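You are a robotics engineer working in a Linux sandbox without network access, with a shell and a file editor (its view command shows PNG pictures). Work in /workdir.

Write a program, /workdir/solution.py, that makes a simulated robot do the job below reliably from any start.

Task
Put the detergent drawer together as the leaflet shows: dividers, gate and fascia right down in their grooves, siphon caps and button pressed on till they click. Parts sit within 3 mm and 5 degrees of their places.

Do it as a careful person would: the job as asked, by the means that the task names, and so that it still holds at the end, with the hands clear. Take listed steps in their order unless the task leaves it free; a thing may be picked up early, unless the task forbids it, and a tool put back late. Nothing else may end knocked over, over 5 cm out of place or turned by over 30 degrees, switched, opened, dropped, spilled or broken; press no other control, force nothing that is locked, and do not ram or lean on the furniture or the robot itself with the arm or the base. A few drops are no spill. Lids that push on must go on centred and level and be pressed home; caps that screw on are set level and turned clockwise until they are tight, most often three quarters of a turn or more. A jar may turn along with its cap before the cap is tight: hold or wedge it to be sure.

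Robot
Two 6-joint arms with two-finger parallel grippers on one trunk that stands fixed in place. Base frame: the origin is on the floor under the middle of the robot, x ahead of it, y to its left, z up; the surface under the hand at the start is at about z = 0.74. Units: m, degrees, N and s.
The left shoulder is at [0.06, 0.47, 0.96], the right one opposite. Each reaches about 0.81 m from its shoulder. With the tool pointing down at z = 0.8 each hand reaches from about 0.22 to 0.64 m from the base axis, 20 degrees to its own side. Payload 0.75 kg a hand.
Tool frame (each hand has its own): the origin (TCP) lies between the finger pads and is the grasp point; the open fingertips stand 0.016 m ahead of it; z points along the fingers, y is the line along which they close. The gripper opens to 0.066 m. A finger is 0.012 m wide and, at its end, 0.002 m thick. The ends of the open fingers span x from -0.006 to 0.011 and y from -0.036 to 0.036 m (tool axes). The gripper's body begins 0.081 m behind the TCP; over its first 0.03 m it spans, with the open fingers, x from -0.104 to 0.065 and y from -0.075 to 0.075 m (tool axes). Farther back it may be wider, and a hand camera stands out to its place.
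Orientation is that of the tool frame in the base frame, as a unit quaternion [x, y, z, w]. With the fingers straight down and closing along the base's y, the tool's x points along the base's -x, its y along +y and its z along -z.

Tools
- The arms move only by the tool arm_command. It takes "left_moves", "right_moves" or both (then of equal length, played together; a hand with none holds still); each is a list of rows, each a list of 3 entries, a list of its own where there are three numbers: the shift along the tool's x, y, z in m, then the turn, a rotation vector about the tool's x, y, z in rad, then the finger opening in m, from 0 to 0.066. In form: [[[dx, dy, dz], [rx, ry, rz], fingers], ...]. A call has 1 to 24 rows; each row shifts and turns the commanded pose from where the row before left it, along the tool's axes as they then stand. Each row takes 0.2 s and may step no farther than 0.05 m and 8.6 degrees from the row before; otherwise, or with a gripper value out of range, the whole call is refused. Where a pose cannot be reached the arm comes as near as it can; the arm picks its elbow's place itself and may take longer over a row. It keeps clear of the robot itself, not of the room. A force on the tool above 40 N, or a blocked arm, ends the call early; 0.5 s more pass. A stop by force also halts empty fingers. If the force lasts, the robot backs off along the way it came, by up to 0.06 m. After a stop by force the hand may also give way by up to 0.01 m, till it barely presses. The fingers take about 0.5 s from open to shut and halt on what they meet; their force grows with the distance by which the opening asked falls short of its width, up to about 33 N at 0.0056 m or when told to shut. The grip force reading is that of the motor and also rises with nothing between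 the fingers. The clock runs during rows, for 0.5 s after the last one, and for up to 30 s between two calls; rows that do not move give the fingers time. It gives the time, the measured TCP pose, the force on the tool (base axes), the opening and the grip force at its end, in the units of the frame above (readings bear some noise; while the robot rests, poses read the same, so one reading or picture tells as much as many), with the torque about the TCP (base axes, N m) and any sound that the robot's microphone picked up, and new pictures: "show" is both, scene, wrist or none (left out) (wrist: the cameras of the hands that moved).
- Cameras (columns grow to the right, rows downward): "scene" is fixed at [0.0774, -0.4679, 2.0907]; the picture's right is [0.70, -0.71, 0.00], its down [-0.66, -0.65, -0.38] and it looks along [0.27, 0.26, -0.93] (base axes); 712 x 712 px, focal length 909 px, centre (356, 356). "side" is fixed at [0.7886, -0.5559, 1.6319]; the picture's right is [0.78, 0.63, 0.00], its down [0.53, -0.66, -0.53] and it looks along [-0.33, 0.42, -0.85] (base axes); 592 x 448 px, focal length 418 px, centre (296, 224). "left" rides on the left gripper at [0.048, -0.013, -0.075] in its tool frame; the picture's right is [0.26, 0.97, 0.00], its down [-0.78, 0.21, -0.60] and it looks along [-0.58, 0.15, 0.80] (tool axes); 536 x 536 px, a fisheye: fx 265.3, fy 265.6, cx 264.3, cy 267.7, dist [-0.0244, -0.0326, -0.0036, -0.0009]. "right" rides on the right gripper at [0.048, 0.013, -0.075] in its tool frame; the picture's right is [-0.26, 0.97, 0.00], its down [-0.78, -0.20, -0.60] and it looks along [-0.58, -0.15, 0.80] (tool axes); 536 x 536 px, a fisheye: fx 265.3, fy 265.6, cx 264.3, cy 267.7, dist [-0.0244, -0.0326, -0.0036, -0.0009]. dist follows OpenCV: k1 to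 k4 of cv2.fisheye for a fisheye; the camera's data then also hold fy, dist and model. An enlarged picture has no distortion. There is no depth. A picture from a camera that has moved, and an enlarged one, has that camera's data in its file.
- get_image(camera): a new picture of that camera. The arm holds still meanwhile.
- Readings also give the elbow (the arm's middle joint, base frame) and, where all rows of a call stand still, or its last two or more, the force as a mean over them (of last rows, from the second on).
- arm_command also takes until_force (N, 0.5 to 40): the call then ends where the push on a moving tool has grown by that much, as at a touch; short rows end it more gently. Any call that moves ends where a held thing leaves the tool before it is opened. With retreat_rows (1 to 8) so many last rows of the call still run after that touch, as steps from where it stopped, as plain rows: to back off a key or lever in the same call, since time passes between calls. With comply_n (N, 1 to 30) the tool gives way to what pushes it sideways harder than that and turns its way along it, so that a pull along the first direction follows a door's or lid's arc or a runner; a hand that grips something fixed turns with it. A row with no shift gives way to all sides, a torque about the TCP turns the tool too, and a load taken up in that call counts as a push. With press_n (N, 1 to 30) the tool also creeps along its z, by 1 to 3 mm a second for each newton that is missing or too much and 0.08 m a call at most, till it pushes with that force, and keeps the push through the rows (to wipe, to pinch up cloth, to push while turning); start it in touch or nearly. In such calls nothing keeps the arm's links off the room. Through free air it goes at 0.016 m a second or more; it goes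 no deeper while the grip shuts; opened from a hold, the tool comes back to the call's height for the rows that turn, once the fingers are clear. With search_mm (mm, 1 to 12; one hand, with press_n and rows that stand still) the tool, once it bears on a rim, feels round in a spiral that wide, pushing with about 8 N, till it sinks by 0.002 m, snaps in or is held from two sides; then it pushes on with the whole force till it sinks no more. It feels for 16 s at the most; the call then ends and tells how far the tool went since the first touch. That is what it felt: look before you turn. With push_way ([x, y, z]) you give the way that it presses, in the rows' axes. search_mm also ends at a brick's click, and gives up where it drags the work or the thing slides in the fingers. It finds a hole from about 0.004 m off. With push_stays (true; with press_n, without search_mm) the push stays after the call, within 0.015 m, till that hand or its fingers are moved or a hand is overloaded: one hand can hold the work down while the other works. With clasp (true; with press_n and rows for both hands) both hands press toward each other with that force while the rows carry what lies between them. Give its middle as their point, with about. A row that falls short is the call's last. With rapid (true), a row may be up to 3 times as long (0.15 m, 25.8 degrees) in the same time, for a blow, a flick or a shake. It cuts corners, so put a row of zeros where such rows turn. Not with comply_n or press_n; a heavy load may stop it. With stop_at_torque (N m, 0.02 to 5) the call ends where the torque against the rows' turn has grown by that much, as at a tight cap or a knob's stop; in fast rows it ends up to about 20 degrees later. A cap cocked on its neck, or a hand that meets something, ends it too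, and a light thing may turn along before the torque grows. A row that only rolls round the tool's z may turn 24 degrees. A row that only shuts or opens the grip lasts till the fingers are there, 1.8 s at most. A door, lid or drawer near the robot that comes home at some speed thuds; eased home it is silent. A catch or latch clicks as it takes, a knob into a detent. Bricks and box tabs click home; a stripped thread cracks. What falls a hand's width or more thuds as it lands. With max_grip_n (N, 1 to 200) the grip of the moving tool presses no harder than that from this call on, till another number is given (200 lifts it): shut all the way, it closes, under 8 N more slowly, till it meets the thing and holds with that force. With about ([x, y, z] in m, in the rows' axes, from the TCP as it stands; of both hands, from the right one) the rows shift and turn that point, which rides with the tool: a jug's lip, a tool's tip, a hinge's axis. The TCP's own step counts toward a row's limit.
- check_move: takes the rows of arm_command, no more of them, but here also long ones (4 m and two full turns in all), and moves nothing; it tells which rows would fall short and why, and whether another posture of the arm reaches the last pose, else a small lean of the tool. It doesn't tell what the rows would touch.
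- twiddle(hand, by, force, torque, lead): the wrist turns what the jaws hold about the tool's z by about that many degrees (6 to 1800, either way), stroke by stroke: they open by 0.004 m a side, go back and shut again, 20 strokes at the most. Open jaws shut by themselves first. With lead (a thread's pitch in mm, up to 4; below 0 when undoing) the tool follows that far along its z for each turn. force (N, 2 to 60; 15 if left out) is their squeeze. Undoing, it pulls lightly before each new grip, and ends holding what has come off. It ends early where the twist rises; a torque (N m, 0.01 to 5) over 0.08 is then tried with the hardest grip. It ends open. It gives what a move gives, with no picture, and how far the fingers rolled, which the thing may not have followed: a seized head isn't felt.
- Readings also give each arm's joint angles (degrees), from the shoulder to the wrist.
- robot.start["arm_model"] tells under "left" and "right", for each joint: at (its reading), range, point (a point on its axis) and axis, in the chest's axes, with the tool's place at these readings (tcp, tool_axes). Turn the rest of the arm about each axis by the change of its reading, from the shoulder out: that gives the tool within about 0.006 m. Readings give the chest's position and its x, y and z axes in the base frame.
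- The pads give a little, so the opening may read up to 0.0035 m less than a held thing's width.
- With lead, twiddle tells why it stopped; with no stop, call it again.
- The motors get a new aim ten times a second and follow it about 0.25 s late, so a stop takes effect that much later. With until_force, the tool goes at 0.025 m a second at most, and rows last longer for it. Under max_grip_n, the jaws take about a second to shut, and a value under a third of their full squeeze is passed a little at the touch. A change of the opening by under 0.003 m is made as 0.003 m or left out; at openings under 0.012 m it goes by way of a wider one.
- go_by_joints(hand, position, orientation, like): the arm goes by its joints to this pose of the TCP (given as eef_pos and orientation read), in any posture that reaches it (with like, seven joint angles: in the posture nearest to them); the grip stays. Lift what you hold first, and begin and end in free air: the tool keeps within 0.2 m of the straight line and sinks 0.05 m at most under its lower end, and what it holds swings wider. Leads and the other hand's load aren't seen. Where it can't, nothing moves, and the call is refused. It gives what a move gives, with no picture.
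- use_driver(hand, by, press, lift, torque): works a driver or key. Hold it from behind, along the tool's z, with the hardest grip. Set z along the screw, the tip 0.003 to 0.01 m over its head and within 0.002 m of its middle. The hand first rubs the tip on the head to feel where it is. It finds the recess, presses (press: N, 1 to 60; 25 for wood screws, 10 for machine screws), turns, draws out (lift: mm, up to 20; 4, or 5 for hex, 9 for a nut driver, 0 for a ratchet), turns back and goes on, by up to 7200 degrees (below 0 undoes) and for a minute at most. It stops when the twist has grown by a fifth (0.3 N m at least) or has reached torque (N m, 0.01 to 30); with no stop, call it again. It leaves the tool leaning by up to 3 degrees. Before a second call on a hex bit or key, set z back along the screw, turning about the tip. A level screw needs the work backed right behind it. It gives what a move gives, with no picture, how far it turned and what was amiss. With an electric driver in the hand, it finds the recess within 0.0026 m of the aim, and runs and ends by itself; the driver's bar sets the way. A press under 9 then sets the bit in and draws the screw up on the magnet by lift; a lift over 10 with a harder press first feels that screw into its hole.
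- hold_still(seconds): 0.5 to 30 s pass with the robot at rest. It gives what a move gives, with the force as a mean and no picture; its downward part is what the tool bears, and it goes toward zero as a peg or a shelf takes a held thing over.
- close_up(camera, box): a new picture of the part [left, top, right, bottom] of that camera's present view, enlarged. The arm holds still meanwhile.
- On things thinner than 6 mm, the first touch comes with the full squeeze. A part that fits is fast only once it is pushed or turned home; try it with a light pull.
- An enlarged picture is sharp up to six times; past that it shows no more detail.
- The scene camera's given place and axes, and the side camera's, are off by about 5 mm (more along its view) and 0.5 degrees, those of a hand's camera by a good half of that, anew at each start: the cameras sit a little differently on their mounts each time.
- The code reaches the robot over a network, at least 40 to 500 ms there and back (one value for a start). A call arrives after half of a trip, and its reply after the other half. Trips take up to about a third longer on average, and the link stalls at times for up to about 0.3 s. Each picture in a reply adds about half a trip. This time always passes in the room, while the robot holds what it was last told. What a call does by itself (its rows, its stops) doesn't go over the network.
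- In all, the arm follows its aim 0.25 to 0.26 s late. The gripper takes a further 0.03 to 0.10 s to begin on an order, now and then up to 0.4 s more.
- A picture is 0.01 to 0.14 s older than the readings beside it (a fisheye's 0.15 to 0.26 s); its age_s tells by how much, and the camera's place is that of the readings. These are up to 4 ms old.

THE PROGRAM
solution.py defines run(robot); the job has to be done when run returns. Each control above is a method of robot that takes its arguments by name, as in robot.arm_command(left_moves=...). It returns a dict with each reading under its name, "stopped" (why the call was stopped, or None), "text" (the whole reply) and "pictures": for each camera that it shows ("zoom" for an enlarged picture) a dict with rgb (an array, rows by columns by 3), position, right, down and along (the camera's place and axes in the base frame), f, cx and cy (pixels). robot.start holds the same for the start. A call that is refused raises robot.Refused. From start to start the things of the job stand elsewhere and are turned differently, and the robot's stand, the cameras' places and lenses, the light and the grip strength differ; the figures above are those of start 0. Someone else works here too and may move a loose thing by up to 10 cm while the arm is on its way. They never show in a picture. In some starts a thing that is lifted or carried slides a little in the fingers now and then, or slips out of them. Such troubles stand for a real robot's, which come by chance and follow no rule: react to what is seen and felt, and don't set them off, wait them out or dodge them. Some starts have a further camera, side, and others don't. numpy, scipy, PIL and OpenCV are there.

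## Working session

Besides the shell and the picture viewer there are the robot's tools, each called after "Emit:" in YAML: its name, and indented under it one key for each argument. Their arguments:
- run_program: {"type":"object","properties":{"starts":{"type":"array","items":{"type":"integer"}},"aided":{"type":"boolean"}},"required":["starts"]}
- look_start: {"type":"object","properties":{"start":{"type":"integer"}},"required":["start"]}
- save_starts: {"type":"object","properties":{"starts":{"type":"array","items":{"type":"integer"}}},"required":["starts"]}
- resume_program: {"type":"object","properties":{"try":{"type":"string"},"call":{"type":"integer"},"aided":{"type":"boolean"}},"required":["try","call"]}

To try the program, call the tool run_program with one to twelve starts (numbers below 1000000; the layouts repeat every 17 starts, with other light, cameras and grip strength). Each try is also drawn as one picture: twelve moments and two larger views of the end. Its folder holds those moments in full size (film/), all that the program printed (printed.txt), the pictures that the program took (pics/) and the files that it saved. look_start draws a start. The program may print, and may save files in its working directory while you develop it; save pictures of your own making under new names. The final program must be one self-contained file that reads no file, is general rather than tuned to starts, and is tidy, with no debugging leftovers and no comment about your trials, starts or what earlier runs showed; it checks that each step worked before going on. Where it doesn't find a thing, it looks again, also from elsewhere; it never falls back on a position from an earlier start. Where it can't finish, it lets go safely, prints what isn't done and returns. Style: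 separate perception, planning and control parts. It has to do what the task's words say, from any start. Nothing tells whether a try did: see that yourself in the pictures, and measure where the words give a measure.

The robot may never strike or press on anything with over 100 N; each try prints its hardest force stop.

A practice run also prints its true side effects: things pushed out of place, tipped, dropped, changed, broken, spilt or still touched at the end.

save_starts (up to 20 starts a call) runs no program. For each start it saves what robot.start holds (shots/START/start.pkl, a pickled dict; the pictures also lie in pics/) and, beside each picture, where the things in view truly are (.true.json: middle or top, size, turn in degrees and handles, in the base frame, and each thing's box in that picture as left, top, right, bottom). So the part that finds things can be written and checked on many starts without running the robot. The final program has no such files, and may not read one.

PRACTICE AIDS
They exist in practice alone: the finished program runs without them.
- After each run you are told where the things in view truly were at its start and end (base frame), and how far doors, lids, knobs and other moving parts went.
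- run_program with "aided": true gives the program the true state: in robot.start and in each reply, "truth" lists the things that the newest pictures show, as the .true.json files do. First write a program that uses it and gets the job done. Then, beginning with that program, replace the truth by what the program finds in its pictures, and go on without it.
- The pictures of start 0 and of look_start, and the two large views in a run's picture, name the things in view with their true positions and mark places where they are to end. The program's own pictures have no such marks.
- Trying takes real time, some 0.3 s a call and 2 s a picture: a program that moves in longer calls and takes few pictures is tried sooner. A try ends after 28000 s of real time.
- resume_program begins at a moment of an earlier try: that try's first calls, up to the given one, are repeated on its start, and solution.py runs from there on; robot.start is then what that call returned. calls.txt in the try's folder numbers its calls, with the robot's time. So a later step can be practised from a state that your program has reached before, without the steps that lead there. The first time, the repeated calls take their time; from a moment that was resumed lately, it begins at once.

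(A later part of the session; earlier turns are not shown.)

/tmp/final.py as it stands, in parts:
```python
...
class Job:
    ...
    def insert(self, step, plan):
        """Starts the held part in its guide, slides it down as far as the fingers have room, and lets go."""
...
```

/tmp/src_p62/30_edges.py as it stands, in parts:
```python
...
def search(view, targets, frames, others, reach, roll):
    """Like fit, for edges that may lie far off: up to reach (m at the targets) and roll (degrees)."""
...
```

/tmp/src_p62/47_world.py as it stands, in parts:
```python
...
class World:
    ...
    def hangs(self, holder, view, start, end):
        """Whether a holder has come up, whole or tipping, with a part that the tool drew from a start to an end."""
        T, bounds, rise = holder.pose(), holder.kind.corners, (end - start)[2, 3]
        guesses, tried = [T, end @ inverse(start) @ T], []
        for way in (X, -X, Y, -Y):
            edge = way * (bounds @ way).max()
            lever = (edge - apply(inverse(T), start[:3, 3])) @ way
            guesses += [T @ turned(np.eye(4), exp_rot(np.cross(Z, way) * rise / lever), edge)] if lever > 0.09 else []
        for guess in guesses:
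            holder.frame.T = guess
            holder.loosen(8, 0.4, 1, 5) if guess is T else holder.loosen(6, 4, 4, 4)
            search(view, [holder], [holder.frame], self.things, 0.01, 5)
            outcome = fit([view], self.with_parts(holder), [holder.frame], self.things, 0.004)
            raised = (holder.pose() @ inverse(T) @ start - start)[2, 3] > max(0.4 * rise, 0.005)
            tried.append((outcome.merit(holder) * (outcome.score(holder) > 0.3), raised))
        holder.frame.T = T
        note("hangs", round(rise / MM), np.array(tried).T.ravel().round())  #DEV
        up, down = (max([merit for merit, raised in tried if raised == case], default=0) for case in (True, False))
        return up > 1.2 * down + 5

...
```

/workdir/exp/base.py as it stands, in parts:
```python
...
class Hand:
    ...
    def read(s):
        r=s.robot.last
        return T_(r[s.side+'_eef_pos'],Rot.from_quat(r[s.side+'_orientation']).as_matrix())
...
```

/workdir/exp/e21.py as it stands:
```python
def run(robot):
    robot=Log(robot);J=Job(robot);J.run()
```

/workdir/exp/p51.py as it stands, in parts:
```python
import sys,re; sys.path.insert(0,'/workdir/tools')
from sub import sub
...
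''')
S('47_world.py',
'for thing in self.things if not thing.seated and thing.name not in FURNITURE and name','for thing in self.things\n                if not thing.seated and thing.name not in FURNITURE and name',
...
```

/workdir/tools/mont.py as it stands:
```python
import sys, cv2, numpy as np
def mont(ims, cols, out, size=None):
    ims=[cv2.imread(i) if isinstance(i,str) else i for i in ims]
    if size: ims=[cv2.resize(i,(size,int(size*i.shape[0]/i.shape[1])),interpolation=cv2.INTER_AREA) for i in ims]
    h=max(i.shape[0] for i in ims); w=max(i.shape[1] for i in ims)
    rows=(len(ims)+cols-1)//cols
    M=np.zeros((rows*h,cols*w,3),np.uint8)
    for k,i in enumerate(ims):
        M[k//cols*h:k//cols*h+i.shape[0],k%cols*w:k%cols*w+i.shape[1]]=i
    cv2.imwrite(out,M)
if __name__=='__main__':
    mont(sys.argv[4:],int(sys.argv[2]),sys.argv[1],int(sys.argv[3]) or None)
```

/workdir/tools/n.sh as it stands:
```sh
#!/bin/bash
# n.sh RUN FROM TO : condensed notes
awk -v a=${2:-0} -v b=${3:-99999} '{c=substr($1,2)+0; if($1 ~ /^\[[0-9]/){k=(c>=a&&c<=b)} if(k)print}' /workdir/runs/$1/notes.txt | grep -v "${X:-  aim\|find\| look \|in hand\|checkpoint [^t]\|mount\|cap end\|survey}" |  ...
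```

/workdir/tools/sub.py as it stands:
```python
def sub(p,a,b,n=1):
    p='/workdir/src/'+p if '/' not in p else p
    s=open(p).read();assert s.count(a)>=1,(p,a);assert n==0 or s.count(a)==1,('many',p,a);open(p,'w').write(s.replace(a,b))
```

```bash
cd /workdir; X="mount\|cap end\|find " W=200 tools/n.sh 068_start205 279 298; echo; X="mount\|cap end\|find " W=200 tools/n.sh 068_start205 398 470; echo; X="mount\|cap end\|find " W=200 tools/n.sh 068_start200 385 402
```

```text
[279 620s] look 76 [ 0.28 0.19 -1.12 0.16 0.11 -0.04] sipho:0.65 cap:0.74
[279 620s] take cap right -2.84 lean 33.0 [ 4.47 -0. 39.43] 0.016 0.013
[282 627s] look 77 [ 0.46 -1.05 0.1 -0.28 -0.18 -0.04] sipho:0.76 cap:0.73 butto:0.63
[283 630s] aim [-1.43 0.32 -1.04 -0.14 0.37 0.15] [-2.8 -0.2 1.7]
[284 630s] look 78 [ 0.18 -0.38 0.13 -0.19 -0.12 -0.03] sipho:0.82 cap:0.70 butto:0.69
[285 632s] aim [-0.32 -0.57 0.11 -0.16 -0.29 -0.42] [-6.3 -2.5 5.1]
[285 632s] floor 1.599
[286 634s] aim [-0.08 -0.76 0.76 0.01 -0.09 -0.34] [-4.9 -2.3 1.4]
[287 636s] gripped [-0.42 -1.14 0.61] 0.014
[289 638s] hangs 27 [ 0. 18. 10. -0. 0. 1. 1. 1.]
[292 644s] hangs 27 [ 0. 17. 0. -0. 0. 1. 1. 1.]
[295 650s] hangs 27 [-0. 16. 0. -0. 0. 1. 1. 1.]
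[298 658s] TROUBLE the cap sticks in its holder
[298 658s] checkpoint trouble

[398 851s] look 103 [ 0.37 -0.07 0.29 -0.1 0.03 -0.12] drawe:0.71 divid:0.73 cover:0.72
[398 851s] off seat cover 0.72 [-0.74 -0.38 0.39] 1.922
[398 851s] checkpoint done cover
[398 851s] next button None -inf best -inf
[403 876s] look 104 [ 0.08 2.06 1.16 -0.14 -0.07 -0.31] drawe:0.29 long :0.14 divid:0.00 sipho:0.71 butto:0.70
[404 876s] look 105 [ 0.4 -0.65 -0.62 0.01 0.01 0.03] sipho:0.58 butto:0.80
[404 876s] take button right -7.02 lean 39.0 [-11.93 7.95 13.2 ] 0.026 0.009
[408 892s] look 106 [-0.1 0.81 -0.07 0.47 -0.13 0.14] sipho:0.69 butto:0.67
[409 902s] aim [-1.37 -2.47 -1.41 -0.24 0.01 -0.49] [-4.4 -1.8 10.6]
[410 902s] look 107 [-0.15 0.2 -0.09 0.11 0.01 0.05] sipho:0.72 butto:0.64
[411 904s] STOPPED right stopped in row 7 (right hand): the force on the tool passed its limit at 44 N (the readings are from after the stop); the commanded pose is now the measured one [-2.6 0. 7.6] 
[411 904s] TROUBLE the right arm was stopped: stopped in row 7 (right hand): the force on the tool passed its limit at 44 N (the readings are from after the stop); the commanded pose is now the measur
[411 904s] checkpoint trouble
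[424 913s] leaflet [(124931, array([ 0.78, -0.13])), (124791, array([ 0.78, -0.13]))]
[424 913s] survey [('drawer', (0.74)), ('gate', 0.0), ('cap', 0.0), ('long divider', 0.0), ('short divider', 0.0), ('short divider', 0.0), ('cover', 0.0), ('cap', 0.0), ('siphon board', (0.69)), ('div
[424 913s] next button None -inf best -inf
[427 946s] look 108 [ 0.88 0.96 1.58 -0.15 -0.21 -0.14] drawe:0.33 long :0.16 sipho:0.74 divid:0.00 butto:0.69
[428 946s] look 109 [ 0.25 0.05 -0.87 -0.05 0.01 0.01] sipho:0.58 butto:0.77
[428 946s] take button right -8.64 lean 32.0 [-6.09 9.96 13.2 ] 0.026 0.009
[431 958s] look 110 [ 0.13 0.63 -0.26 0.38 -0.3 0.07] sipho:0.68 butto:0.72
[432 969s] aim [-0.89 -1.85 -0.59 -0.22 0.04 -0.07] [-4.1 -1.8 4. ]
[433 969s] look 111 [ 0.09 -0.27 0.02 0.28 -0.09 0.11] sipho:0.70 butto:0.65
[434 971s] STOPPED right stopped in row 7 (right hand): the force on the tool passed its limit at 46 N (the readings are from after the stop); the commanded pose is now the measured one [-3.8 -0.1 7.4
[434 971s] TROUBLE the right arm was stopped: stopped in row 7 (right hand): the force on the tool passed its limit at 46 N (the readings are from after the stop); the commanded pose is now the measur
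[434 971s] checkpoint trouble
[450 980s] leaflet [(124931, array([ 0.78, -0.13])), (124791, array([ 0.78, -0.13]))]
[450 980s] survey [('drawer', (0.71)), ('gate', 0.0), ('cap', 0.0), ('long divider', 0.0), ('short divider', 0.0), ('short divider', 0.0), ('cover', 0.0), ('cap', 0.0), ('divider board', (0.69)), ('si
[450 980s] next button None -inf best -inf
[453 1016s] look 112 [ 0.56 0.81 1.65 -0.27 -0.12 -0.1 ] drawe:0.31 gate:0.24 long :0.23 divid:0.00 sipho:0.75 butto:0.66
[454 1016s] look 113 [ 0.06 -0.09 -0.84 0. 0.01 -0.04] sipho:0.60 butto:0.75
[454 1016s] take button right -10.2 lean 32.0 [-6.09 9.96 13.2 ] 0.026 0.009
[457 1030s] look 114 [ 0.27 0.35 -0.22 0.49 -0.34 0.13] sipho:0.68 butto:0.73
[458 1041s] aim [ 0.63 -0.63 1. -0.1 -0.41 -0.25] [-3.9 -2.1 3.2]
[459 1041s] look 115 [ 0.18 0.07 -0.16 0.18 -0.11 0.03] sipho:0.70 butto:0.63
[460 1044s] aim [-2.23 -1.34 -1.15 -0.21 0.28 0.35] [-3. -1.2 3. ]
[461 1046s] aim [-0.77 0.02 0.88 0.22 0.25 -0.08] [-3.2 -1.7 3.6]
[462 1047s] gripped [ 0.07 1.28 -0.53] 0.024
[464 1049s] hangs 27 [142. 30. -0. 49. 0. 1. 1. 1.]
[466 1052s] hangs 39 [137. -0. -0. 38. 0. 1. 1. 1.]
[468 1052s] in hand [0. 0. 0. 0. 0. 0.]
[468 1052s] look 116 [ 1.05 -0.7 -0.18 -0.6 -0.1 -0.37] drawe:0.04 gate:0.00 long :0.00 cover:0.00 divid:0.00 sipho:0.66 butto:0.67
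[468 1052s] set down at [ 0.43 -0.51 0.75] [0. 1. 0.]

[386 845s] look 107 [-0.63 -0.03 0.67 0.11 -0.18 -0.08] drawe:0.60 divid:0.61 sipho:0.59 cap:0.65
[387 847s] aim [-1.05 0.88 -1.36 0.12 0.22 0.22] [-2. -1.9 2.8]
[388 847s] look 108 [-0.06 0.03 0.44 0.22 -0.14 0.07] drawe:0.50 divid:0.69 sipho:0.58 cap:0.62
[389 850s] aim [ 1.17 0.29 1.48 -0.01 -0.31 0.13] [-5.8 -1.8 2.6]
[390 852s] aim [ 0.94 -0.32 0.05 0.17 -0.08 -0.3 ] [-4.5 -2.8 3. ]
[391 853s] gripped [-0.52 0.54 0.4 ] 0.014
[394 856s] in hand [0. 0. 0. 0. 0. 0.]
[394 856s] look 109 [ 0.05 0.01 0.26 0.09 -0.06 0. ] drawe:0.42 divid:0.65 sipho:0.54 cap:0.50
[394 856s] set down at [0.5 0.01 0.75] [-0.87 0.5 0. ]
[399 871s] in hand [0. 0. 0. 0. 0. 0.]
[399 871s] look 110 [ 1.85 -0.96 0.96 0.07 -0.22 0.05] drawe:0.57 divid:0.77 cap:0.45
[400 874s] aim [-0.33 1.57 1.52 0.6 -0.05 0.18] [-6.2 -4.9 3.3]
[401 876s] aim [-0.28 -0.89 -1.2 -0.21 -0.02 -0.09] [-7.6 -5.6 4.6]
[402 877s] STOPPED right stopped in row 1 (right hand): the force on the tool passed its limit at 40 N (the readings are from after the stop); the commanded pose is now the measured one [-7.37 -7.36 5
[402 877s] TROUBLE the right arm was stopped: stopped in row 1 (right hand): the force on the tool passed its limit at 40 N (the readings are from after the stop); the commanded pose is now the measur
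[402 877s] checkpoint trouble
```

```bash
cd /workdir; tools/v.sh 068_start205 3 520 77 78 106 107 111 115; cp view/a.png view/b.png; sed -n 400,404p runs/068_start200/calls.txt | cut -c1-300; grep -n "^def \|^class \|    def " src/60_arm.py; ls runs/068_start205/pics | sed -n 1,400p | tr '\n' ' ' | grep -o "\(28[5-9]\|29[0-9]\)_[a-z]*.png" | tr '\n' ' '
```

```text
400 874.6 s arm_command
401 876.3 s arm_command
402 877.2 s arm_command
403 878.1 s go_by_joints
404 881.2 s arm_command
5:class Arm:
8:    def __init__(self, robot, side):
24:    def tool(self):
27:    def view(self, points):
32:    def loosen(self):
38:    def force(self):
41:    def take_reading(self, reading):
46:    def reading_for(self, T):
49:    def _read(self, reply):
57:    def _call(self, rows, **options):
65:    def has(self, width):
69:    def send(self, commands, **options):
85:    def grip(self, opening):
89:    def softness(self, q):
96:    def anchor(self):
104:    def can_follow(self, path):
107:    def follow(self, path, ease=True, exact=True):
122:    def line(self, goal, speed=0.06, exact=True):
130:    def lift(self, height, speed=0.06):
134:    def aim(self, goal, way, point, gain, back=0.012):
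145:    def as_read(self, shift):
148:    def advance(self, shift, speed=0.01):
157:    def press(self, force, seconds):
286_zoom.png 287_zoom.png 292_zoom.png 293_zoom.png 295_zoom.png 296_zoom.png 
```

View /workdir/view/b.png

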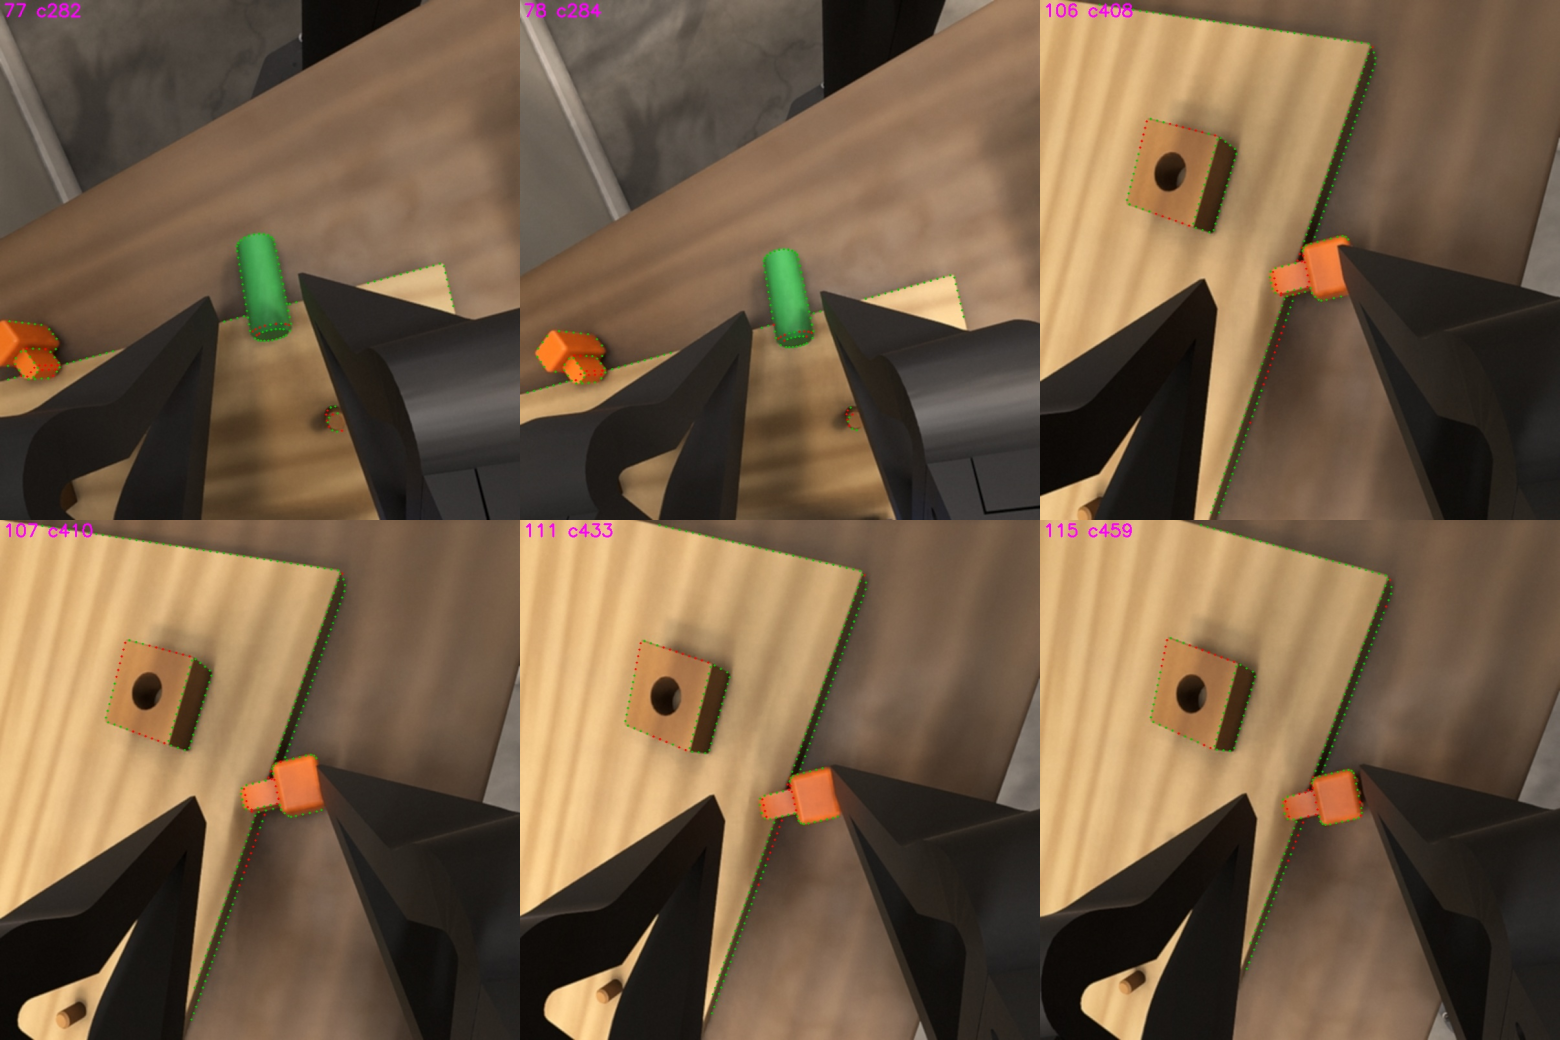

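```bash
cd /workdir; cat > exp/q2.py <<'E'
import glob,re,numpy as np
for f in sorted(glob.glob('runs/0[3-6]*/notes.txt')):
    last=''
    for l in open(f):
        m=re.search(r'\] take (\w+ ?\w*) (left|right)',l)
        if m:last=m[1]
        m=re.search(r'\[(\d+) .*hangs (\d+) \[(.*)\]',l)
        if m:
            v=np.array(m[3].split(),float).reshape(2,-1)
            up=max([a for a,b in v.T if b],default=0);down=max([a for a,b in v.T if not b],default=0)
            if up>1.2*down+5: print(f.split('/')[1],m[1],last,m[2],up,down)
E
python3 exp/q2.py
```

```text
060_start158 86 short divider 13 82.0 52.0
061_start158 86 short divider 13 74.0 49.0
064_start175 94 short divider 12 26.0 0.0
064_start175 97 short divider 11 26.0 0.0
065_start186 38 long divider 32 88.0 46.0
065_start186 96 short divider 11 71.0 51.0
068_start205 289 cap 27 18.0 0.0
068_start205 292 cap 27 17.0 0.0
068_start205 295 cap 27 16.0 -0.0
```

```bash
cd /workdir; python3 - <<'E'
import sys; sys.path.insert(0,'/workdir/tools')
from sub import sub
sub('47_world.py','return up > 1.2 * down + 5','return up > max(1.2 * down + 5, 22)')
E
cat tools/final.py; python3 tools/final.py /tmp/final.py; wc -l /tmp/final.py; awk 'length>120{print FILENAME": "FNR}' /tmp/final.py; sed -n 1,60p /tmp/final.py; tail -12 /tmp/final.py; grep -n "note(\|checkpoint\|show(\|_dev\|DEV\|open(" /tmp/final.py
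```

```text
"""builds the clean program: final.py [out]"""
import glob,re,sys,ast,os
parts=[]
for f in sorted(glob.glob('/workdir/src/*.py')):
    text=''.join(l for l in open(f) if not l.rstrip().endswith('#DEV')).strip('\n')
    if text: parts.append(text)
parts.append('def run(robot):\n    Job(robot).run()')
s='\n\n\n'.join(parts)+'\n'
s=s.replace('backdrop = fit(','fit(').replace('carry_on','assemble')
assert not re.search(r'\b(note|show|checkpoint|_dev)\(|DEV',s)
ast.parse(s)
open(sys.argv[1] if len(sys.argv)>1 else '/workdir/solution.py','w').write(s)
print(len(s.splitlines()),'lines;',sum(len(l)>120 for l in s.splitlines()),'over 120')
3431 lines; 0 over 120
3431 /tmp/final.py
"""Puts the detergent drawer together as its leaflet shows."""

import itertools

import cv2
import numpy as np
from numpy.linalg import norm
from scipy import ndimage, stats
from scipy.spatial import ConvexHull, cKDTree
from scipy.spatial.transform import Rotation


# ======================================================================================
# Geometry
# ======================================================================================

MM = 1e-3
MM_DEG = np.repeat([MM, np.radians(1)], 3)
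X, Y, Z = np.eye(3)


def pose(position=(0, 0, 0), rotation=np.eye(3)):
    T = np.eye(4)
    T[:3, :3], T[:3, 3] = rotation, position
    return T


def inverse(T):
    return pose(-T[:3, :3].T @ T[:3, 3], T[:3, :3].T)


def exp_rot(vector):
    return cv2.Rodrigues(np.asarray(vector, float))[0]


def log_rot(R):
    return Rotation.from_matrix(R).as_rotvec()


def rot(axis, degrees):
    return exp_rot(np.asarray(axis, float) * np.radians(degrees))


def apply(T, points):
    return np.asarray(points, float) @ T[:3, :3].T + T[:3, 3]


def shifted(T, shift):
    return pose(T[:3, 3] + shift, T[:3, :3])


def turned(T, R, about):
    """T turned by R about a point, both given in the frame that T is given in."""
    return pose(about + R @ (T[:3, 3] - about), R @ T[:3, :3])


def nudged(T, step):
    """T moved by a shift and a rotation vector along its own axes."""
    return T @ pose(step[:3], exp_rot(step[3:]))

    def assemble(self):
        for step in self.steps:
            if not step.done and not self.persist(lambda: self.carry_out(step), 9):
                break
        self.persist(self.put_away, 3)
        self.persist(self.start_afresh, 2)
        missing = [step.name for step in self.steps if not step.done]
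        print("Not done: " + ", ".join(missing) if missing else "The drawer is put together.")


def run(robot):
    Job(robot).run()
```

```bash
cd /workdir; cat > tools/lint.py <<'E'
import ast,sys,re,builtins
src=open(sys.argv[1]).read();tree=ast.parse(src)
words=re.findall(r'[A-Za-z_]\w*',src)
from collections import Counter
code=[n.id for n in ast.walk(tree) if isinstance(n,ast.Name) and isinstance(n.ctx,ast.Load)]+[n.attr for n in ast.walk(tree) if isinstance(n,ast.Attribute) and isinstance(n.ctx,ast.Load)]
C=Counter(code)
for n in ast.walk(tree):
    if isinstance(n,(ast.FunctionDef,ast.ClassDef)) and not C[n.name] and not n.name.startswith('__'): print('unused def',n.name,n.lineno)
    if isinstance(n,ast.Attribute) and isinstance(n.ctx,ast.Store) and not C[n.attr]: print('unused attr',n.attr,n.lineno)
    if isinstance(n,(ast.Import,ast.ImportFrom)):
        for a in n.names:
            if not C[(a.asname or a.name).split('.')[0]]: print('unused import',a.name)
glob=set()
for n in tree.body:
    if isinstance(n,(ast.FunctionDef,ast.ClassDef)): glob.add(n.name)
    elif isinstance(n,(ast.Import,ast.ImportFrom)): glob|={(a.asname or a.name).split('.')[0] for a in n.names}
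    else:
        for m in ast.walk(n):
            if isinstance(m,ast.Name) and isinstance(m.ctx,ast.Store):
                glob.add(m.id)
                if not C[m.id]: print('unused global',m.id)
def fns(n):
    for m in n.body:
        if isinstance(m,ast.FunctionDef): yield m
        elif isinstance(m,ast.ClassDef): yield from fns(m)
for f in fns(tree):
    st={m.id for m in ast.walk(f) if isinstance(m,ast.Name) and isinstance(m.ctx,ast.Store)}
    args={m.arg for m in ast.walk(f) if isinstance(m,ast.arg)}
    inner={m.name for m in ast.walk(f) if isinstance(m,(ast.FunctionDef,ast.ExceptHandler)) and m.name}
    ld={m.id for m in ast.walk(f) if isinstance(m,ast.Name) and isinstance(m.ctx,ast.Load)}
    for v in (st|args)-ld-{'_','self','cls'}: print('unused local',f.name,v,f.lineno)
    for v in ld-st-args-inner-glob-set(dir(builtins)): print('UNDEFINED',f.name,v)
E
python3 tools/lint.py /tmp/final.py
```

```text
unused def wrap 90
unused def from_reading 173
unused global _
unused local _keep_visible reach 710
unused local amount edges 933
unused local score edges 936
unused local merit edges 941
unused local __init__ values 1268
unused local watch outcome 1892
unused local draw_out tries 3108
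```

```bash
cd /workdir; sed -n '86,94p;168,180p;705,730p;1262,1290p;1890,1915p' /tmp/final.py; grep -n "wrap(\|from_reading" src/*.py exp/e21.py tools/dev.py
```

```text
def ramp(value, low, high):
    return np.clip((value - low) / (high - low), 0, 1)


def wrap(degrees):
    return (degrees + 180.0) % 360.0 - 180.0


def heading(v):
        self.bend = np.arctan2(upper @ outward, upper[2]) - np.radians(model["at"][1])
        self.limits = np.radians(np.delete(model["range"], 2, axis=0))
        sense = np.sign(model["axis"][0][2])
        self.sense = np.array([sense, 1, 1, sense, 1, sense])

    def from_reading(self, angles):
        return np.radians(np.delete(angles, 2)) * self.sense

    def links(self, q):
        """The tool's pose, and a point and the direction of each joint's axis."""
        base = exp_rot(Z * q[0])
        elbow = self.shoulder + self.upper * (base @ exp_rot(Y * (q[1] + self.bend)))[:, 2]
        forearm = base @ exp_rot(Y * (q[1] + q[2]))

    def _keep(self, rows):
        for name in ("points", "along", "pixels", "normal", "weight"):
            setattr(self, name, getattr(self, name)[rows])

    def _keep_visible(self, others, reach):
        view, count = self.view, len(self.points)
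        eye = view.frame.world()[:3, 3]
        distance = norm(apply(self.body.frame.world(), self.points) - eye, axis=1)
        rays = view.rays(np.concatenate([self.pixels - 0.25 * self.normal, self.pixels + 0.25 * self.normal]))
        rays, depth, tone, normal, owner, piece = (a.reshape((2, count) + a.shape[1:]) for a in
                                                   (rays, *cast([self.body] + others, eye, rays)))
        slack = np.maximum(0.4 * MM, 3 * distance / view.f)
        grazed = (distance - np.minimum(depth, distance)) * np.abs((normal * rays).sum(-1)) < 0.3 * distance / view.f
        clear = (depth > distance - slack) | (owner == 0) & (grazed | (piece == self.piece))
        seen = clear.all(0) & (owner == 0).any(0)
        step = (depth.max(0) > distance + 3 * slack)
        crease = (normal[0] * normal[1]).sum(1) < 0.85
        keep = seen & (step | crease | (tone[0] != tone[1])) & (tone != TONE["robot"]).all(0)
        shade = LIGHTNESS[tone] * (0.6 + 0.4 * np.clip(normal[..., 2], 0, 1))
        contrast = np.nan_to_num(np.log(shade[1] / shade[0]))
        self._keep(keep)
        self.tones = tone[:, keep]
        self.polarity = np.where(np.abs(contrast) > 0.4, np.sign(contrast), 0)[keep]
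        self.outline = self.tones[0] != self.tones[1]

class Chart:
    """A view laid flat on the table, with a map of where it shows each tone."""

    LOW, HIGH, CELL = np.array([0.1, -0.75]), np.array([0.95, 0.65]), 0.001
    WOOD = np.float32([1, 0.83, 0.64])

    def __init__(self, view):
        self.view, self.eye = view, view.frame.world()[:3, 3]
        x, y = np.meshgrid(*(np.arange(a, b, self.CELL) for a, b in zip(self.LOW, self.HIGH)), copy=False)
        pixels, self.seen = np.empty(x.shape + (2,), np.float32), np.empty(x.shape, bool)
        for row in range(len(x)):
            points = np.c_[x[row], y[row], np.full_like(x[row], TABLE + BOARD)]
            pixels[row] = view.project(points)
            self.seen[row] = view.contains(pixels[row]) & (apply(inverse(view.frame.world()), points)[:, 2] > 0.02)
        r, g, b = np.moveaxis(self._balanced(view.sample(pixels) + 6, self.seen & (x > 0.3)), -1, 0)
        warm = self.seen & (b < 0.8 * r) & (g < 0.95 * r) & (b > 0.4 * r)
        wood = self.WOOD[2]
        blue, green = ramp(b / r, 1.2, 1.45), ramp(g / np.maximum(r, b), 1.06, 1.2)
        pale = ramp(b / r / wood, 1.1, 1.25) * (1 - blue) * (1 - green)
        table = self._table(warm & (pale < 0.5), x, y)
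        light = np.log(g / np.median(g[table]))
        self.light = light
        maps = {"blue": blue, "green": green, "orange": ramp(r / g, 1.35, 1.65) * ramp(r / b * wood, 1.7, 2.1),
                "white": pale * ramp(light, -0.6, 0.1), "grey": pale * (1 - ramp(light, 0.5, 0.8)),
                "yellow": ramp(g / b * wood, 1.4, 1.7) * ramp(g / r, 0.7, 0.75)}
        for tone, values in maps.items():
            values *= table if tone in ("white", "grey") else self.seen
        self.maps = {**maps, "any": np.maximum(maps["white"], maps["blue"])}

                and view.contains(view.project(apply(thing.pose(), thing.kind.skin)), -20).sum() > 4]

    def watch(self, watcher, thing, view):
        """Finds how a part lies between the pads, from its own hand's view and one from the side."""
        side = watcher.view(cube(thing.middle(), max(0.04, 0.8 * thing.kind.radius)))
        pads = thing.frame.parent.T @ pose(PADS)
        seen, T, tried = self._shown_by(side), thing.frame.T, []
        watcher.frame.expect((3, 3, 3, 1, 1, 1))
        fit([side], self.with_parts(self.drawer), [watcher.frame], seen, 0.006, 0.0008)
        stride = min(np.degrees(0.005 / thing.kind.radius), 12)
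        for turn, across, along in box((0, -1, 1, -2, 2), (0, -5, 5), (0, -5, 5)):
            thing.frame.T = turned(shifted(T, np.array([across, 0, along]) * MM), rot(Y, turn * stride), PADS)
            thing.loosen_about(pads, (3, 0.4, 3, 1, 6, 1))
            merit = fit([side, view], [thing], [thing.frame], self.things, 0.003, 0.0015).merit(thing)
            tried.append((merit - 4 * any((turn, across, along)), thing.frame.T))
        thing.frame.T = max(tried, key=lambda rival: rival[0])[1]
        thing.loosen_about(pads, FIRM_GRIP)
        outcome = fit([side, view], [thing], [thing.frame], self.things, 0.0015, 0.0008)

    def hangs(self, holder, view, start, end):
        """Whether a holder has come up, whole or tipping, with a part that the tool drew from a start to an end."""
        T, bounds, rise = holder.pose(), holder.kind.corners, (end - start)[2, 3]
        guesses, tried = [T, end @ inverse(start) @ T], []
        for way in (X, -X, Y, -Y):
            edge = way * (bounds @ way).max()
            lever = (edge - apply(inverse(T), start[:3, 3])) @ way
src/10_geometry.py:78:def wrap(degrees):
src/20_kinematics.py:20:    def from_reading(self, angles):
```

```bash
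cd /workdir; cat src/60_arm.py; cat src/50_planning.py
```

```text
# ======================================================================================
# Control: one arm
# ======================================================================================

class Arm:
    """Moves one tool to true poses, through its calibration and against its joints' friction."""

    def __init__(self, robot, side):
        self.robot, self.side = robot, side
        start, model = robot.start, robot.start["arm_model"][side]
        self.kinematics = Kinematics(model, np.array(start["chest position"]))
        reading = pose(start[side + "_eef_pos"], Rotation.from_matrix(np.transpose(model["tool_axes"])).as_matrix())
        self.q = self.kinematics.solve(reading)
        self.calibration = Calibration(self.kinematics, self.q)
        self.frame = Frame(reading)
        self.camera = HandCamera(robot, side, self.frame, reading)
        self.command, self.anchored, self.reply = reading, False, start
        self.opening = self.width = min(start[side + "_width"], WIDEST)
        self.holds, self.held_width, self.heard_click, self.trim = None, 0.0, False, np.zeros(6)
        inward = rot(Z, -92 if side == "left" else 92)
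        self.rest = pose(self.kinematics.shoulder + inward @ (0.25, 0, 0.11), inward @ DOWN)
        self.bound_for, self.snags, self.partner, self.ways = self.rest, [], None, np.zeros(6)

    def tool(self):
        return self.frame.T

    def view(self, points):
        view = self.camera.view(points, self.width)
        view.blockers.append(Body(hand_shapes(self.partner.width), self.partner.frame))
        return view

    def loosen(self):
        """Lets fits move the tool as far as the calibration is in doubt; tells that covariance."""
        doubt = self.calibration.uncertainty()
        self.frame.expected, self.frame.information = self.tool().copy(), np.linalg.inv(doubt)
        return doubt

    def force(self):
        return np.array(self.reply.get(self.side + "_mean force", self.reply[self.side + "_wrist_force"]))

    def take_reading(self, reading):
        self.q = self.kinematics.solve(reading)
        self.calibration.move_to(self.q)
        self.frame.T = self.calibration.true_pose(self.q)

    def reading_for(self, T):
        return self.kinematics.forward(self.calibration.joints_for(T))

    def _read(self, reply):
        self.reply, self.width = reply, reply[self.side + "_width"]
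        self.heard_click |= any(line.startswith("heard") and ("snap" in line or "click" in line)
                                for line in reply["text"].splitlines())
        if "heard" in reply["text"]: note("SOUND", [l for l in reply["text"].splitlines() if "heard" in l])  #DEV
        R = Rotation.from_quat(reply[self.side + "_orientation"]).as_matrix()
        self.take_reading(pose(reply[self.side + "_eef_pos"], R))

    def _call(self, rows, **options):
        """Plays rows, and raises Trouble unless they ran to their end."""
        self._read(self.robot.arm_command(**{self.side + "_moves": rows}, **options))
        if self.reply["stopped"] or "out of reach" in self.reply["text"]:
            note("STOPPED", self.side, self.reply["stopped"], self.force(), [l for l in self.reply["text"].splitlines() if "reach" in l])  #DEV
            self.command, self.anchored = self.kinematics.forward(self.q), False
            raise Trouble("the %s arm was stopped: %s" % (self.side, self.reply["stopped"] or "out of reach"))

    def has(self, width):
        """Whether the shut fingers hold something about that wide."""
        return max(0.0007, width - 0.0045) < self.width < width + 0.003

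    def send(self, commands, **options):
        """Takes the commanded pose through these poses, one a row as far as their steps allow."""
        rows, ends = [], [self.command]
        for goal in commands:
            start = ends[-1]
            distance, angle = gap(start, goal)
            count = int(max(distance / 0.048, angle / 8.3)) + 1
            for k in range(count):
                end = between(start, goal, (k + 1) / count)
                step = np.round(difference(ends[-1], end), 4)
                rows.append([step[:3].tolist(), step[3:].tolist(), self.opening])
                ends.append(nudged(ends[-1], step))
        for first in range(0, len(rows), 24):
            self.command = ends[min(first + 24, len(rows))]
            self._call(rows[first:first + 24], **options)

    def grip(self, opening):
        self.opening = float(np.clip(opening, 0, WIDEST))
        self.send([self.command] * 2)

    def softness(self, q):
        """For each joint: how far it sags from its command, and how far friction makes it trail."""
        T, points, _ = self.kinematics.links(q)
        lever = norm((0.6 * points[3] + 0.4 * T[:3, 3] - points[0])[:2])
        return (np.radians([0, 2.5 * lever - 0.2, 0.5, 0, 0.05, 0]),
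                np.radians([0.12, 1.3 * lever + 0.08, 0.4, 0.15, 0.15, 0.05]))

    def anchor(self):
        """Gives the arm its present pose as an absolute command, from which rows can be counted."""
        T = self.kinematics.forward(self.q - self.softness(self.q)[0])
        self._read(self.robot.go_by_joints(hand=self.side, position=T[:3, 3].tolist(),
                                           orientation=Rotation.from_matrix(T[:3, :3]).as_quat().tolist(),
                                           like=self.reply[self.side + "_joint angles"]))
        self.command, self.anchored = T, True

    def can_follow(self, path):
        return self.kinematics.slack(np.array(path), 9).min() >= min(1.5, self.kinematics.slack(self.q, 9) - 1)

    def follow(self, path, ease=True, exact=True):
        """Goes through joint postures, one a row, and then eases the strain on the joints."""
        end, path = self.kinematics.forward(path[-1]), self.kinematics.drawn_in(path)
        if exact and not close_to(end, self.kinematics.forward(path[-1]), 0.001, 0.5):
            raise Trouble("the %s arm does not reach so far" % self.side)
        ways = np.clip(np.diff(np.vstack([self.q, path]), axis=0) * len(path) / np.radians(0.06), -1, 1)
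        strained = [(self.q, 0.7 * ways[0]), *zip(path, ways)]
        if ease:
            strained += [strained[-1]] * 2 + [(path[-1], 0)]
        commands, self.ways = [], strained[-1][1]
        for q, way in strained:
            sag, drag = self.softness(q)
            commands.append(self.kinematics.forward(q - sag + way * drag))
        self.send(commands)

    def line(self, goal, speed=0.06, exact=True):
        """Takes the tool along a straight line, at about this speed."""
        start = self.tool()
        distance, angle = gap(start, goal)
        count = int(max(distance, np.radians(angle) * 0.25) / (0.2 * speed)) + 1
        path = [self.calibration.joints_for(between(start, goal, (k + 1) / count)) for k in range(count)]
        self.follow(path, exact=exact)

    def lift(self, height, speed=0.06):
        """Raises the tool, as nearly straight up as the arm can."""
        self.line(shifted(self.tool(), height * Z), speed, exact=False)

    def aim(self, goal, way, point, gain, back=0.012):
        """Backs off, comes onto the goal along a way, and trims the next try by the miss of a point of the tool."""
        target = turned(shifted(goal, self.trim[:3]), exp_rot(self.trim[3:]), apply(goal, point) + self.trim[:3])
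        distances = np.r_[back, np.linspace(back, 0, int(back / 0.003) + 1)]
        self.follow([self.calibration.joints_for(shifted(target, -d * way)) for d in distances], ease=False)
        miss = np.r_[apply(goal, point) - apply(self.tool(), point), log_rot(goal[:3, :3] @ self.tool()[:3, :3].T)]
        note("  aim", miss / MM_DEG, self.force())  #DEV
        most = MM_DEG * (6, 6, 6, 1.8, 1.8, 1.8)
        self.trim = np.clip(self.trim + gain * miss, -most, most)
        return miss[:3]

    def as_read(self, shift):
        return self.reading_for(shifted(self.tool(), shift))[:3, 3] - self.reading_for(self.tool())[:3, 3]

    def advance(self, shift, speed=0.01):
        """Goes on by a shift, leaving the strain as it is in all joints that need not turn back."""
        turn = self.calibration.joints_for(shifted(self.tool(), shift)) - self.calibration.joints_for(self.tool())
        change = np.where(np.abs(turn) > np.radians(0.06), np.sign(turn) - self.ways, 0)
        start = nudged(self.command, self.kinematics.jacobian(self.q) @ (0.8 * change * self.softness(self.q)[1]))
        shift, self.ways = self.as_read(shift), self.ways + change
        count = int(norm(shift) / (0.2 * speed)) + 1
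        self.send([shifted(start, shift * (k + 1) / count) for k in range(count)])

    def press(self, force, seconds):
        """Pushes straight down with this force."""
        way = self.as_read(-0.01 * Z)
        self.anchored = False
        self.send([self.command] * int(seconds / 0.2), press_n=force,
                  push_way=unit(way @ self.command[:3, :3]).tolist())
# ======================================================================================
# Planning
# ======================================================================================

class Relief:
    """How high things stand over each spot of the table."""

    LOW, SHAPE = np.array([-0.1, -0.9]), (1100, 1700)

    def __init__(self, bodies):
        self.bodies, self.height = bodies, np.full(self.SHAPE, TABLE, np.float32)
        for body in bodies:
            for solid in body.solids:
                self._add(solid, body.frame.world())
        self._grown = {}

    def _add(self, solid, T):
        corners = (apply(T, solid.corners)[:, :2] - self.LOW) / MM
        low = np.clip(np.floor(corners.min(0)), 0, self.SHAPE).astype(int)
        high = np.clip(np.ceil(corners.max(0)) + 1, 0, self.SHAPE).astype(int)
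        spots = np.moveaxis(np.mgrid[low[0]:high[0], low[1]:high[1]], 0, -1) * MM + self.LOW
        normals = solid.normals @ T[:3, :3].T
        room = solid.offsets + normals @ T[:3, 3] - spots @ normals[:, :2].T
        slope = np.where(np.abs(normals[:, 2]) < 1e-6, 1e-6, normals[:, 2])
        top, bottom = (room / slope)[..., slope > 0].min(-1), (room / slope)[..., slope < 0].max(-1)
        patch = self.height[low[0]:high[0], low[1]:high[1]]
        patch[:] = np.where(top >= bottom, np.maximum(patch, top), patch)

    def under(self, points, margin):
        """The greatest height within so many millimetres of each point."""
        if margin not in self._grown:
            disc = cv2.getStructuringElement(cv2.MORPH_ELLIPSE, (2 * margin + 1,) * 2)
            self._grown[margin] = cv2.dilate(self.height, disc)
        cells = np.clip(np.rint((points[..., :2] - self.LOW) / MM).astype(int), 0, np.array(self.SHAPE) - 1)
        return self._grown[margin][cells[..., 0], cells[..., 1]]

    def overlap(self, poses, points, margin):
        """For each pose, how far these points of it must rise to be clear."""
        placed = points @ np.swapaxes(poses[:, :3, :3], 1, 2) + poses[:, None, :3, 3]
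        return (self.under(placed, margin) - placed[..., 2]).max(1)

    def rise(self, tools, openings, margin):
        """For each tool pose, how far the gripper must rise to be clear, by a margin in millimetres."""
        gaps = np.broadcast_to(openings, len(tools))[:, None, None] / 2 * FINGER_SIDES[:, None] * Y
        return np.maximum(self.overlap(tools, FINGER_POINTS + gaps, margin), self.hand_rise(tools, margin))

    def hand_rise(self, tools, margin):
        """The same for the gripper's body alone, which is less surely placed than its fingers."""
        return self.overlap(tools, HAND_POINTS, 7 + min(3 * margin, 13)) + (1 + min(2 * margin, 15)) * MM


MARGINS = (1, 2, 4)
LEAST_SLACK = 4.5
ROOM_TO_LEAVE = 0.010


def lean(tools):
    return np.degrees(np.arccos(np.clip(-tools[..., 2, 2], -1, 1)))


def trunk_clearance(arm, tools):
    """How far the hand stays from the bar in front of the trunk and from its arm's own foot."""
    x, y, z = np.moveaxis(tools[:, :3, :3] @ HAND_CORNERS.T + tools[:, :3, 3:], 1, 0)
    radius = np.hypot(x - arm.kinematics.shoulder[0], y - arm.kinematics.shoulder[1])
    bar = np.minimum(np.maximum(x - 0.185, z - 0.85), np.maximum(x - 0.13, z - 0.92))
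    return np.minimum(bar, np.maximum(radius - 0.11, z - 0.95)).min(1)


def reach_quality(arm, tools):
    """From 0 for poses that the arm takes with ease, down to -inf for those out of its reach.

    Poses at which something has gone wrong before count as harder.
    """
    poses = tools.reshape(-1, 4, 4)
    quality = np.full(len(poses), -np.inf)
    slack = arm.kinematics.slack(arm.calibration.rough_joints_for(poses))
    rows = np.flatnonzero(slack > LEAST_SLACK)
    poses = poses[rows]
    clearance = trunk_clearance(arm, poses)
    poses[:, 2, 3] += 0.05
    slack = np.minimum(slack[rows], arm.kinematics.slack(arm.calibration.rough_joints_for(poses)))
    strain = 3 * ((1 - ramp(slack, 8, 22)) ** 2 + 1 - ramp(slack, LEAST_SLACK, 8) + (1 - ramp(clearance, 0, 0.03)) ** 2)
    for snag in arm.snags:
        alike = (poses[:, :3, :3] * snag[:3, :3]).sum((1, 2)) > 1 + 2 * np.cos(np.radians(12))
        strain += 1.5 * (alike & (norm(poses[:, :3, 3] - snag[:3, 3], axis=1) < 0.05))
    quality[rows] = np.where((slack > LEAST_SLACK) & (clearance > 0), -strain, -np.inf)
    return quality.reshape(tools.shape[:-2]) - (lean(tools) / 50) ** 2


def level_enough(tools, most=62):
    return (lean(tools) < most) & (np.abs(tools[..., 2, 1]) < 0.62)


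def taking_quality(tools, grips, around, with_it, slope=0.0):
    """How freely the gripper gets to these grips on a thing with that slope; around is the relief without it."""
    quality = np.full(len(tools), -np.inf)
    rows = np.flatnonzero(level_enough(tools))
    for margin in MARGINS:
        if len(rows):
            wide = grips.widths[rows] + grips.rooms[rows]
            rise = with_it.rise(tools[rows], wide, margin) - slope * (margin + 1) * MM
            rise = np.maximum(rise, around.rise(tools[rows], grips.widths[rows], margin))
            rows = rows[rise < 0.0007]
            quality[rows] = -2.0 / margin
    return quality - grips.penalties - 4 * np.abs(tools[:, 2, 1])


def leaving_quality(tools, widths, around, limit, most_lean=62):
    """How freely the gripper can let go at these poses or at most limit above them, and how far above."""
    quality, height = np.full(len(tools), -np.inf), np.zeros(len(tools))
    rows = np.flatnonzero(level_enough(tools, most_lean))
    for margin in MARGINS:
        if len(rows):
            rise = np.max([around.rise(tools[rows], widths[rows] + room, margin) for room in (0, ROOM_TO_LEAVE)], 0)
            rows, rise = rows[rise < limit], np.maximum(rise[rise < limit], 0)
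            value = -2.0 / margin - 1.5 * rise / limit
            better = value > quality[rows]
            quality[rows[better]], height[rows[better]] = value[better], rise[better]
    return quality, height


def sight_quality(arm, name, grips):
    """How well the hand's camera sees the foot of a thing held so.

    The fascia hides its channels from the front, and the button its stem from above and its socket from low down.
    """
    kind = KINDS[name]
    foot = kind.corners[kind.corners[:, 2] < kind.corners[:, 2].min() + 0.007]
    points = (foot - grips.poses[:, None, :3, 3]) @ grips.poses[:, :3, :3]
    eye, axis = arm.camera.nominal[:3, 3], arm.camera.nominal[:3, 2]
    rays = unit(points - eye)
    ahead = np.cross(rays, FINGERTIP + 0.005 * X - eye)[..., 1] < 0
    angle = np.where(ahead, np.degrees(np.arccos(rays @ axis)), 90).min(1)
    seen_from = placed(grips.poses, eye[None])[:, 0]
    steep = unit(seen_from)[:, 2]
    hidden = {"fascia": 6 * (seen_from[:, 0] < -0.006),
              "button": 1.5 * ramp(steep, 0.8, 0.92) + 5 * (1 - ramp(steep, 0.12, 0.22))}
    return np.where(grips.seats, -4 * ramp(angle, 35, 60) - hidden.get(name, 0), -np.inf)


class Choice:
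    """The grips with which an arm can take a thing, or the one with which it holds it."""

    def __init__(self, arm, thing, grips, quality):
        self.arm, self.thing, self.grips, self.quality = arm, thing, grips, quality

    def tools(self, goal):
        """The tool's poses for each of the thing's turns at the goal (rows) and each grip."""
        return (goal @ self.thing.kind.twins)[:, None] @ self.grips.poses

    def leaving(self, goal, relief, limit):
        tools = self.tools(goal)
        widths = np.tile(self.grips.widths, len(tools))
        found = leaving_quality(tools.reshape(-1, 4, 4), widths, relief, limit, 78 if self.thing.held else 62)
        return [values.reshape(tools.shape[:2]) for values in found]


def at_brink(thing, relief):
    """Whether a jolt of a board would set a lying cap rolling: off the board, or from its side to the table's edge."""
    def raised(offsets, margin):
        return relief.under(thing.middle() + offsets, margin) > TABLE + 0.002

    if thing.name != "cap" or not thing.lies():
        return False
    axis = thing.pose()[:3, 2]
    ends = np.outer((-0.015, 0.015), axis)
    if raised(0, 2):
        return not all(raised(ends + aside * np.cross(axis, Z), 0).any() for aside in (-0.0105, 0.0105))
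    return abs(axis[0]) < 0.6 and raised(ends + 0.018 * X, 5).any()


def choices_for(arms, things, bodies):
    """All ways to come by one of these things; one that is in a hand already leaves no other."""
    for arm in arms:
        if arm.holds in things:
            grip = gather([(inverse(arm.holds.frame.T), arm.width + 0.001, 0.0, 0.0, arm.holds.may_seat)])
            return [Choice(arm, arm.holds, grip, np.zeros(1))]
    found, with_it = [], Relief(bodies)
    for thing in things:
        grips = GRIPS[thing.name]
        tools = thing.pose() @ grips.poses
        around, slope = Relief([body for body in bodies if body is not thing]), norm(log_rot(level(thing.pose())))
        free = taking_quality(tools, grips, around, with_it, slope) + 2 * at_brink(thing, around)
        for arm in arms:
            quality = (free + reach_quality(arm, tools)).reshape(thing.kind.turns, -1)
            usable = np.flatnonzero(quality.max(0) > -np.inf)
            rows = quality.argmax(0)[usable] * quality.shape[1] + usable
            if len(rows) and (not arm.holds or arm.holds.name == thing.name):
                found.append(Choice(arm, thing, grips[rows], quality.ravel()[rows]))
    return found


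class Plan:
    """Which arm takes a thing with which grip, and where the thing is to go."""

    def __init__(self, quality, choice, index, goal):
        self.quality, self.arm, self.thing, self.goal = quality, choice.arm, choice.thing, goal
        self.grip, self.width, self.room, _, self.seats = choice.grips[index].columns


def plan_move(choices, goal, relief, limit, by_sight=True):
    """The best way to bring one of the things to a pose, or to let it go at most limit above; or None."""
    best = None
    for choice in choices:
        quality = choice.quality + choice.leaving(goal, relief, limit)[0]
        quality += reach_quality(choice.arm, choice.tools(goal))
        if by_sight:
            quality += sight_quality(choice.arm, choice.thing.name, choice.grips)
        twin, index = np.unravel_index(quality.argmax(), quality.shape)
        if quality.max() > (best.quality if best else -np.inf):
            best = Plan(quality.max(), choice, index, goal @ choice.thing.kind.twins[twin])
    return best


def pressing_tools(arm, tops, yaws):
    """Poses that put the shut fingertips on these points, leaning away from the shoulder, and their quality."""
    outward = unit((tops - arm.kinematics.shoulder) * (1, 1, 0))
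    tilts = np.radians([0, 6, 12, 18, 25, 35])
    leans = Rotation.from_rotvec((np.cross(outward, Z)[:, None] * tilts[:, None]).reshape(-1, 3)).as_matrix()
    turns = (leans[:, None] @ np.array([rot(Z, yaw) @ DOWN for yaw in yaws])).reshape(len(tops), -1, 3, 3)
    tools = np.tile(np.eye(4), turns.shape[:2] + (1, 1))
    tools[..., :3, :3], tools[..., :3, 3] = turns, tops[:, None] - turns @ FINGERTIP
    return tools, reach_quality(arm, tools) - (lean(tools) / 12) ** 2


def plan_press(arms, thing, relief):
    """The arm and the tool's pose that best press on a thing's top; on a plate the fingertips lie across it."""
    best, top = (-np.inf, None, None), apply(thing.pose(), thing.kind.top)
    across = thing.pose()[:3, 1] * (thing.name not in ("cap", "button"))
    for arm in arms:
        tools, quality = (a[0] for a in pressing_tools(arm, top[None] + 0.003 * Z, ALL_ROUND))
        quality -= 300 * np.maximum(relief.rise(tools, 0, 3), 0) + np.abs(tools[:, 2, 1])
        quality -= 0.1 * np.abs(arm.kinematics.solve(tools) - arm.q).sum(1)
        quality += 2 * np.abs(tools[:, :3, 0] @ across)
        if quality.max() > best[0]:
            best = quality.max(), arm, tools[quality.argmax()]
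    if not best[1]:
        raise Trouble("the %s is out of reach" % thing.name)
    return best[1:]


def plan_way(arm, goal, relief):
    """Joint postures that take the tool, and what it holds, up, across and down to a pose."""
    def postures(a, b):
        count = int(np.abs((b - a) / np.radians([6, 5, 6, 7, 7, 7.5])).max()) + 1
        return [a + (b - a) * (k + 1) / count for k in range(count)]

    def upright(a, b):
        count = int(abs(b[2, 3] - a[2, 3]) / 0.02) + 1
        return [arm.calibration.joints_for(between(a, b, (k + 1) / count)) for k in range(count)]

    start, best = arm.tool(), (-np.inf, None)
    lowest = min(start[2, 3], goal[2, 3])
    for height in np.arange(lowest, max(TABLE + 0.3, lowest + 0.01), 0.02):
        first, last = (shifted(T, Z * max(height - T[2, 3], 0)) for T in (start, goal))
        across = postures(arm.calibration.joints_for(first), arm.calibration.joints_for(last))
        tools = np.array([first] + [arm.calibration.true_pose(q) for q in across])
        tools = np.array([between(a, b, share) for a, b in zip(tools, tools[1:]) for share in (0, 0.5)] + [last])
        rise = relief.rise(tools, arm.opening, 14)
        if arm.holds:
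            rise = np.maximum(rise, relief.overlap(tools @ arm.holds.frame.T, arm.holds.kind.skin, 14))
        way = upright(start, first) * int(height > start[2, 3]) + across
        way += upright(last, goal) * int(height > goal[2, 3])
        best = max(best, (-rise.max() - 10 * (not arm.can_follow(way)), way), key=lambda offer: offer[0])
        if best[0] > 0.025:
            break
    return best[1]
```

```bash
cd /workdir; grep -n "sense\b" src/20_kinematics.py; grep -n '"any"' src/*.py; grep -n "_keep_visible" src/*.py; grep -n "#" /tmp/final.py | grep -v "=====" | cut -c1-140
```

```text
17:        sense = np.sign(model["axis"][0][2])
18:        self.sense = np.array([sense, 1, 1, sense, 1, sense])
21:        return np.radians(np.delete(angles, 2)) * self.sense
src/45_survey.py:165:        self.maps = {**maps, "any": np.maximum(maps["white"], maps["blue"])}
src/45_survey.py:297:        maps = edge_maps(around(self.light)[..., None], 0.05) * cv2.dilate(around(self.maps["any"]), np.ones((7, 7)))
src/30_edges.py:137:            self._keep_visible([b for b in bodies if b is not body] + view.blockers, reach)
src/30_edges.py:172:    def _keep_visible(self, others, reach):
14:# Geometry
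155:# The arm's joints
229:# The things of the job (millimetres, origin under the middle of each)
363:END_FOR_END = pose((0, 0, 0.04), rot(Y, 180))  # of a cap
364:BACK_TO_FRONT = pose((-0.012, 0, 0), rot(Z, 180))  # of the fascia
415:# The gripper, and the ways it can hold things (millimetres)
540:# Perception: fitting shapes to the edges in pictures
1018:# Perception: cameras
1126:# Perception: finding the things on the table
1703:# Perception: keeping track of everything
2007:# Planning
2786:# Control: one arm
2947:# Control: the job
2957:    # ---- getting about ----
3005:    # ---- taking and letting go ----
3124:    # ---- the three kinds of move ----
3234:    # ---- making sure ----
3312:    # ---- the whole ----
```

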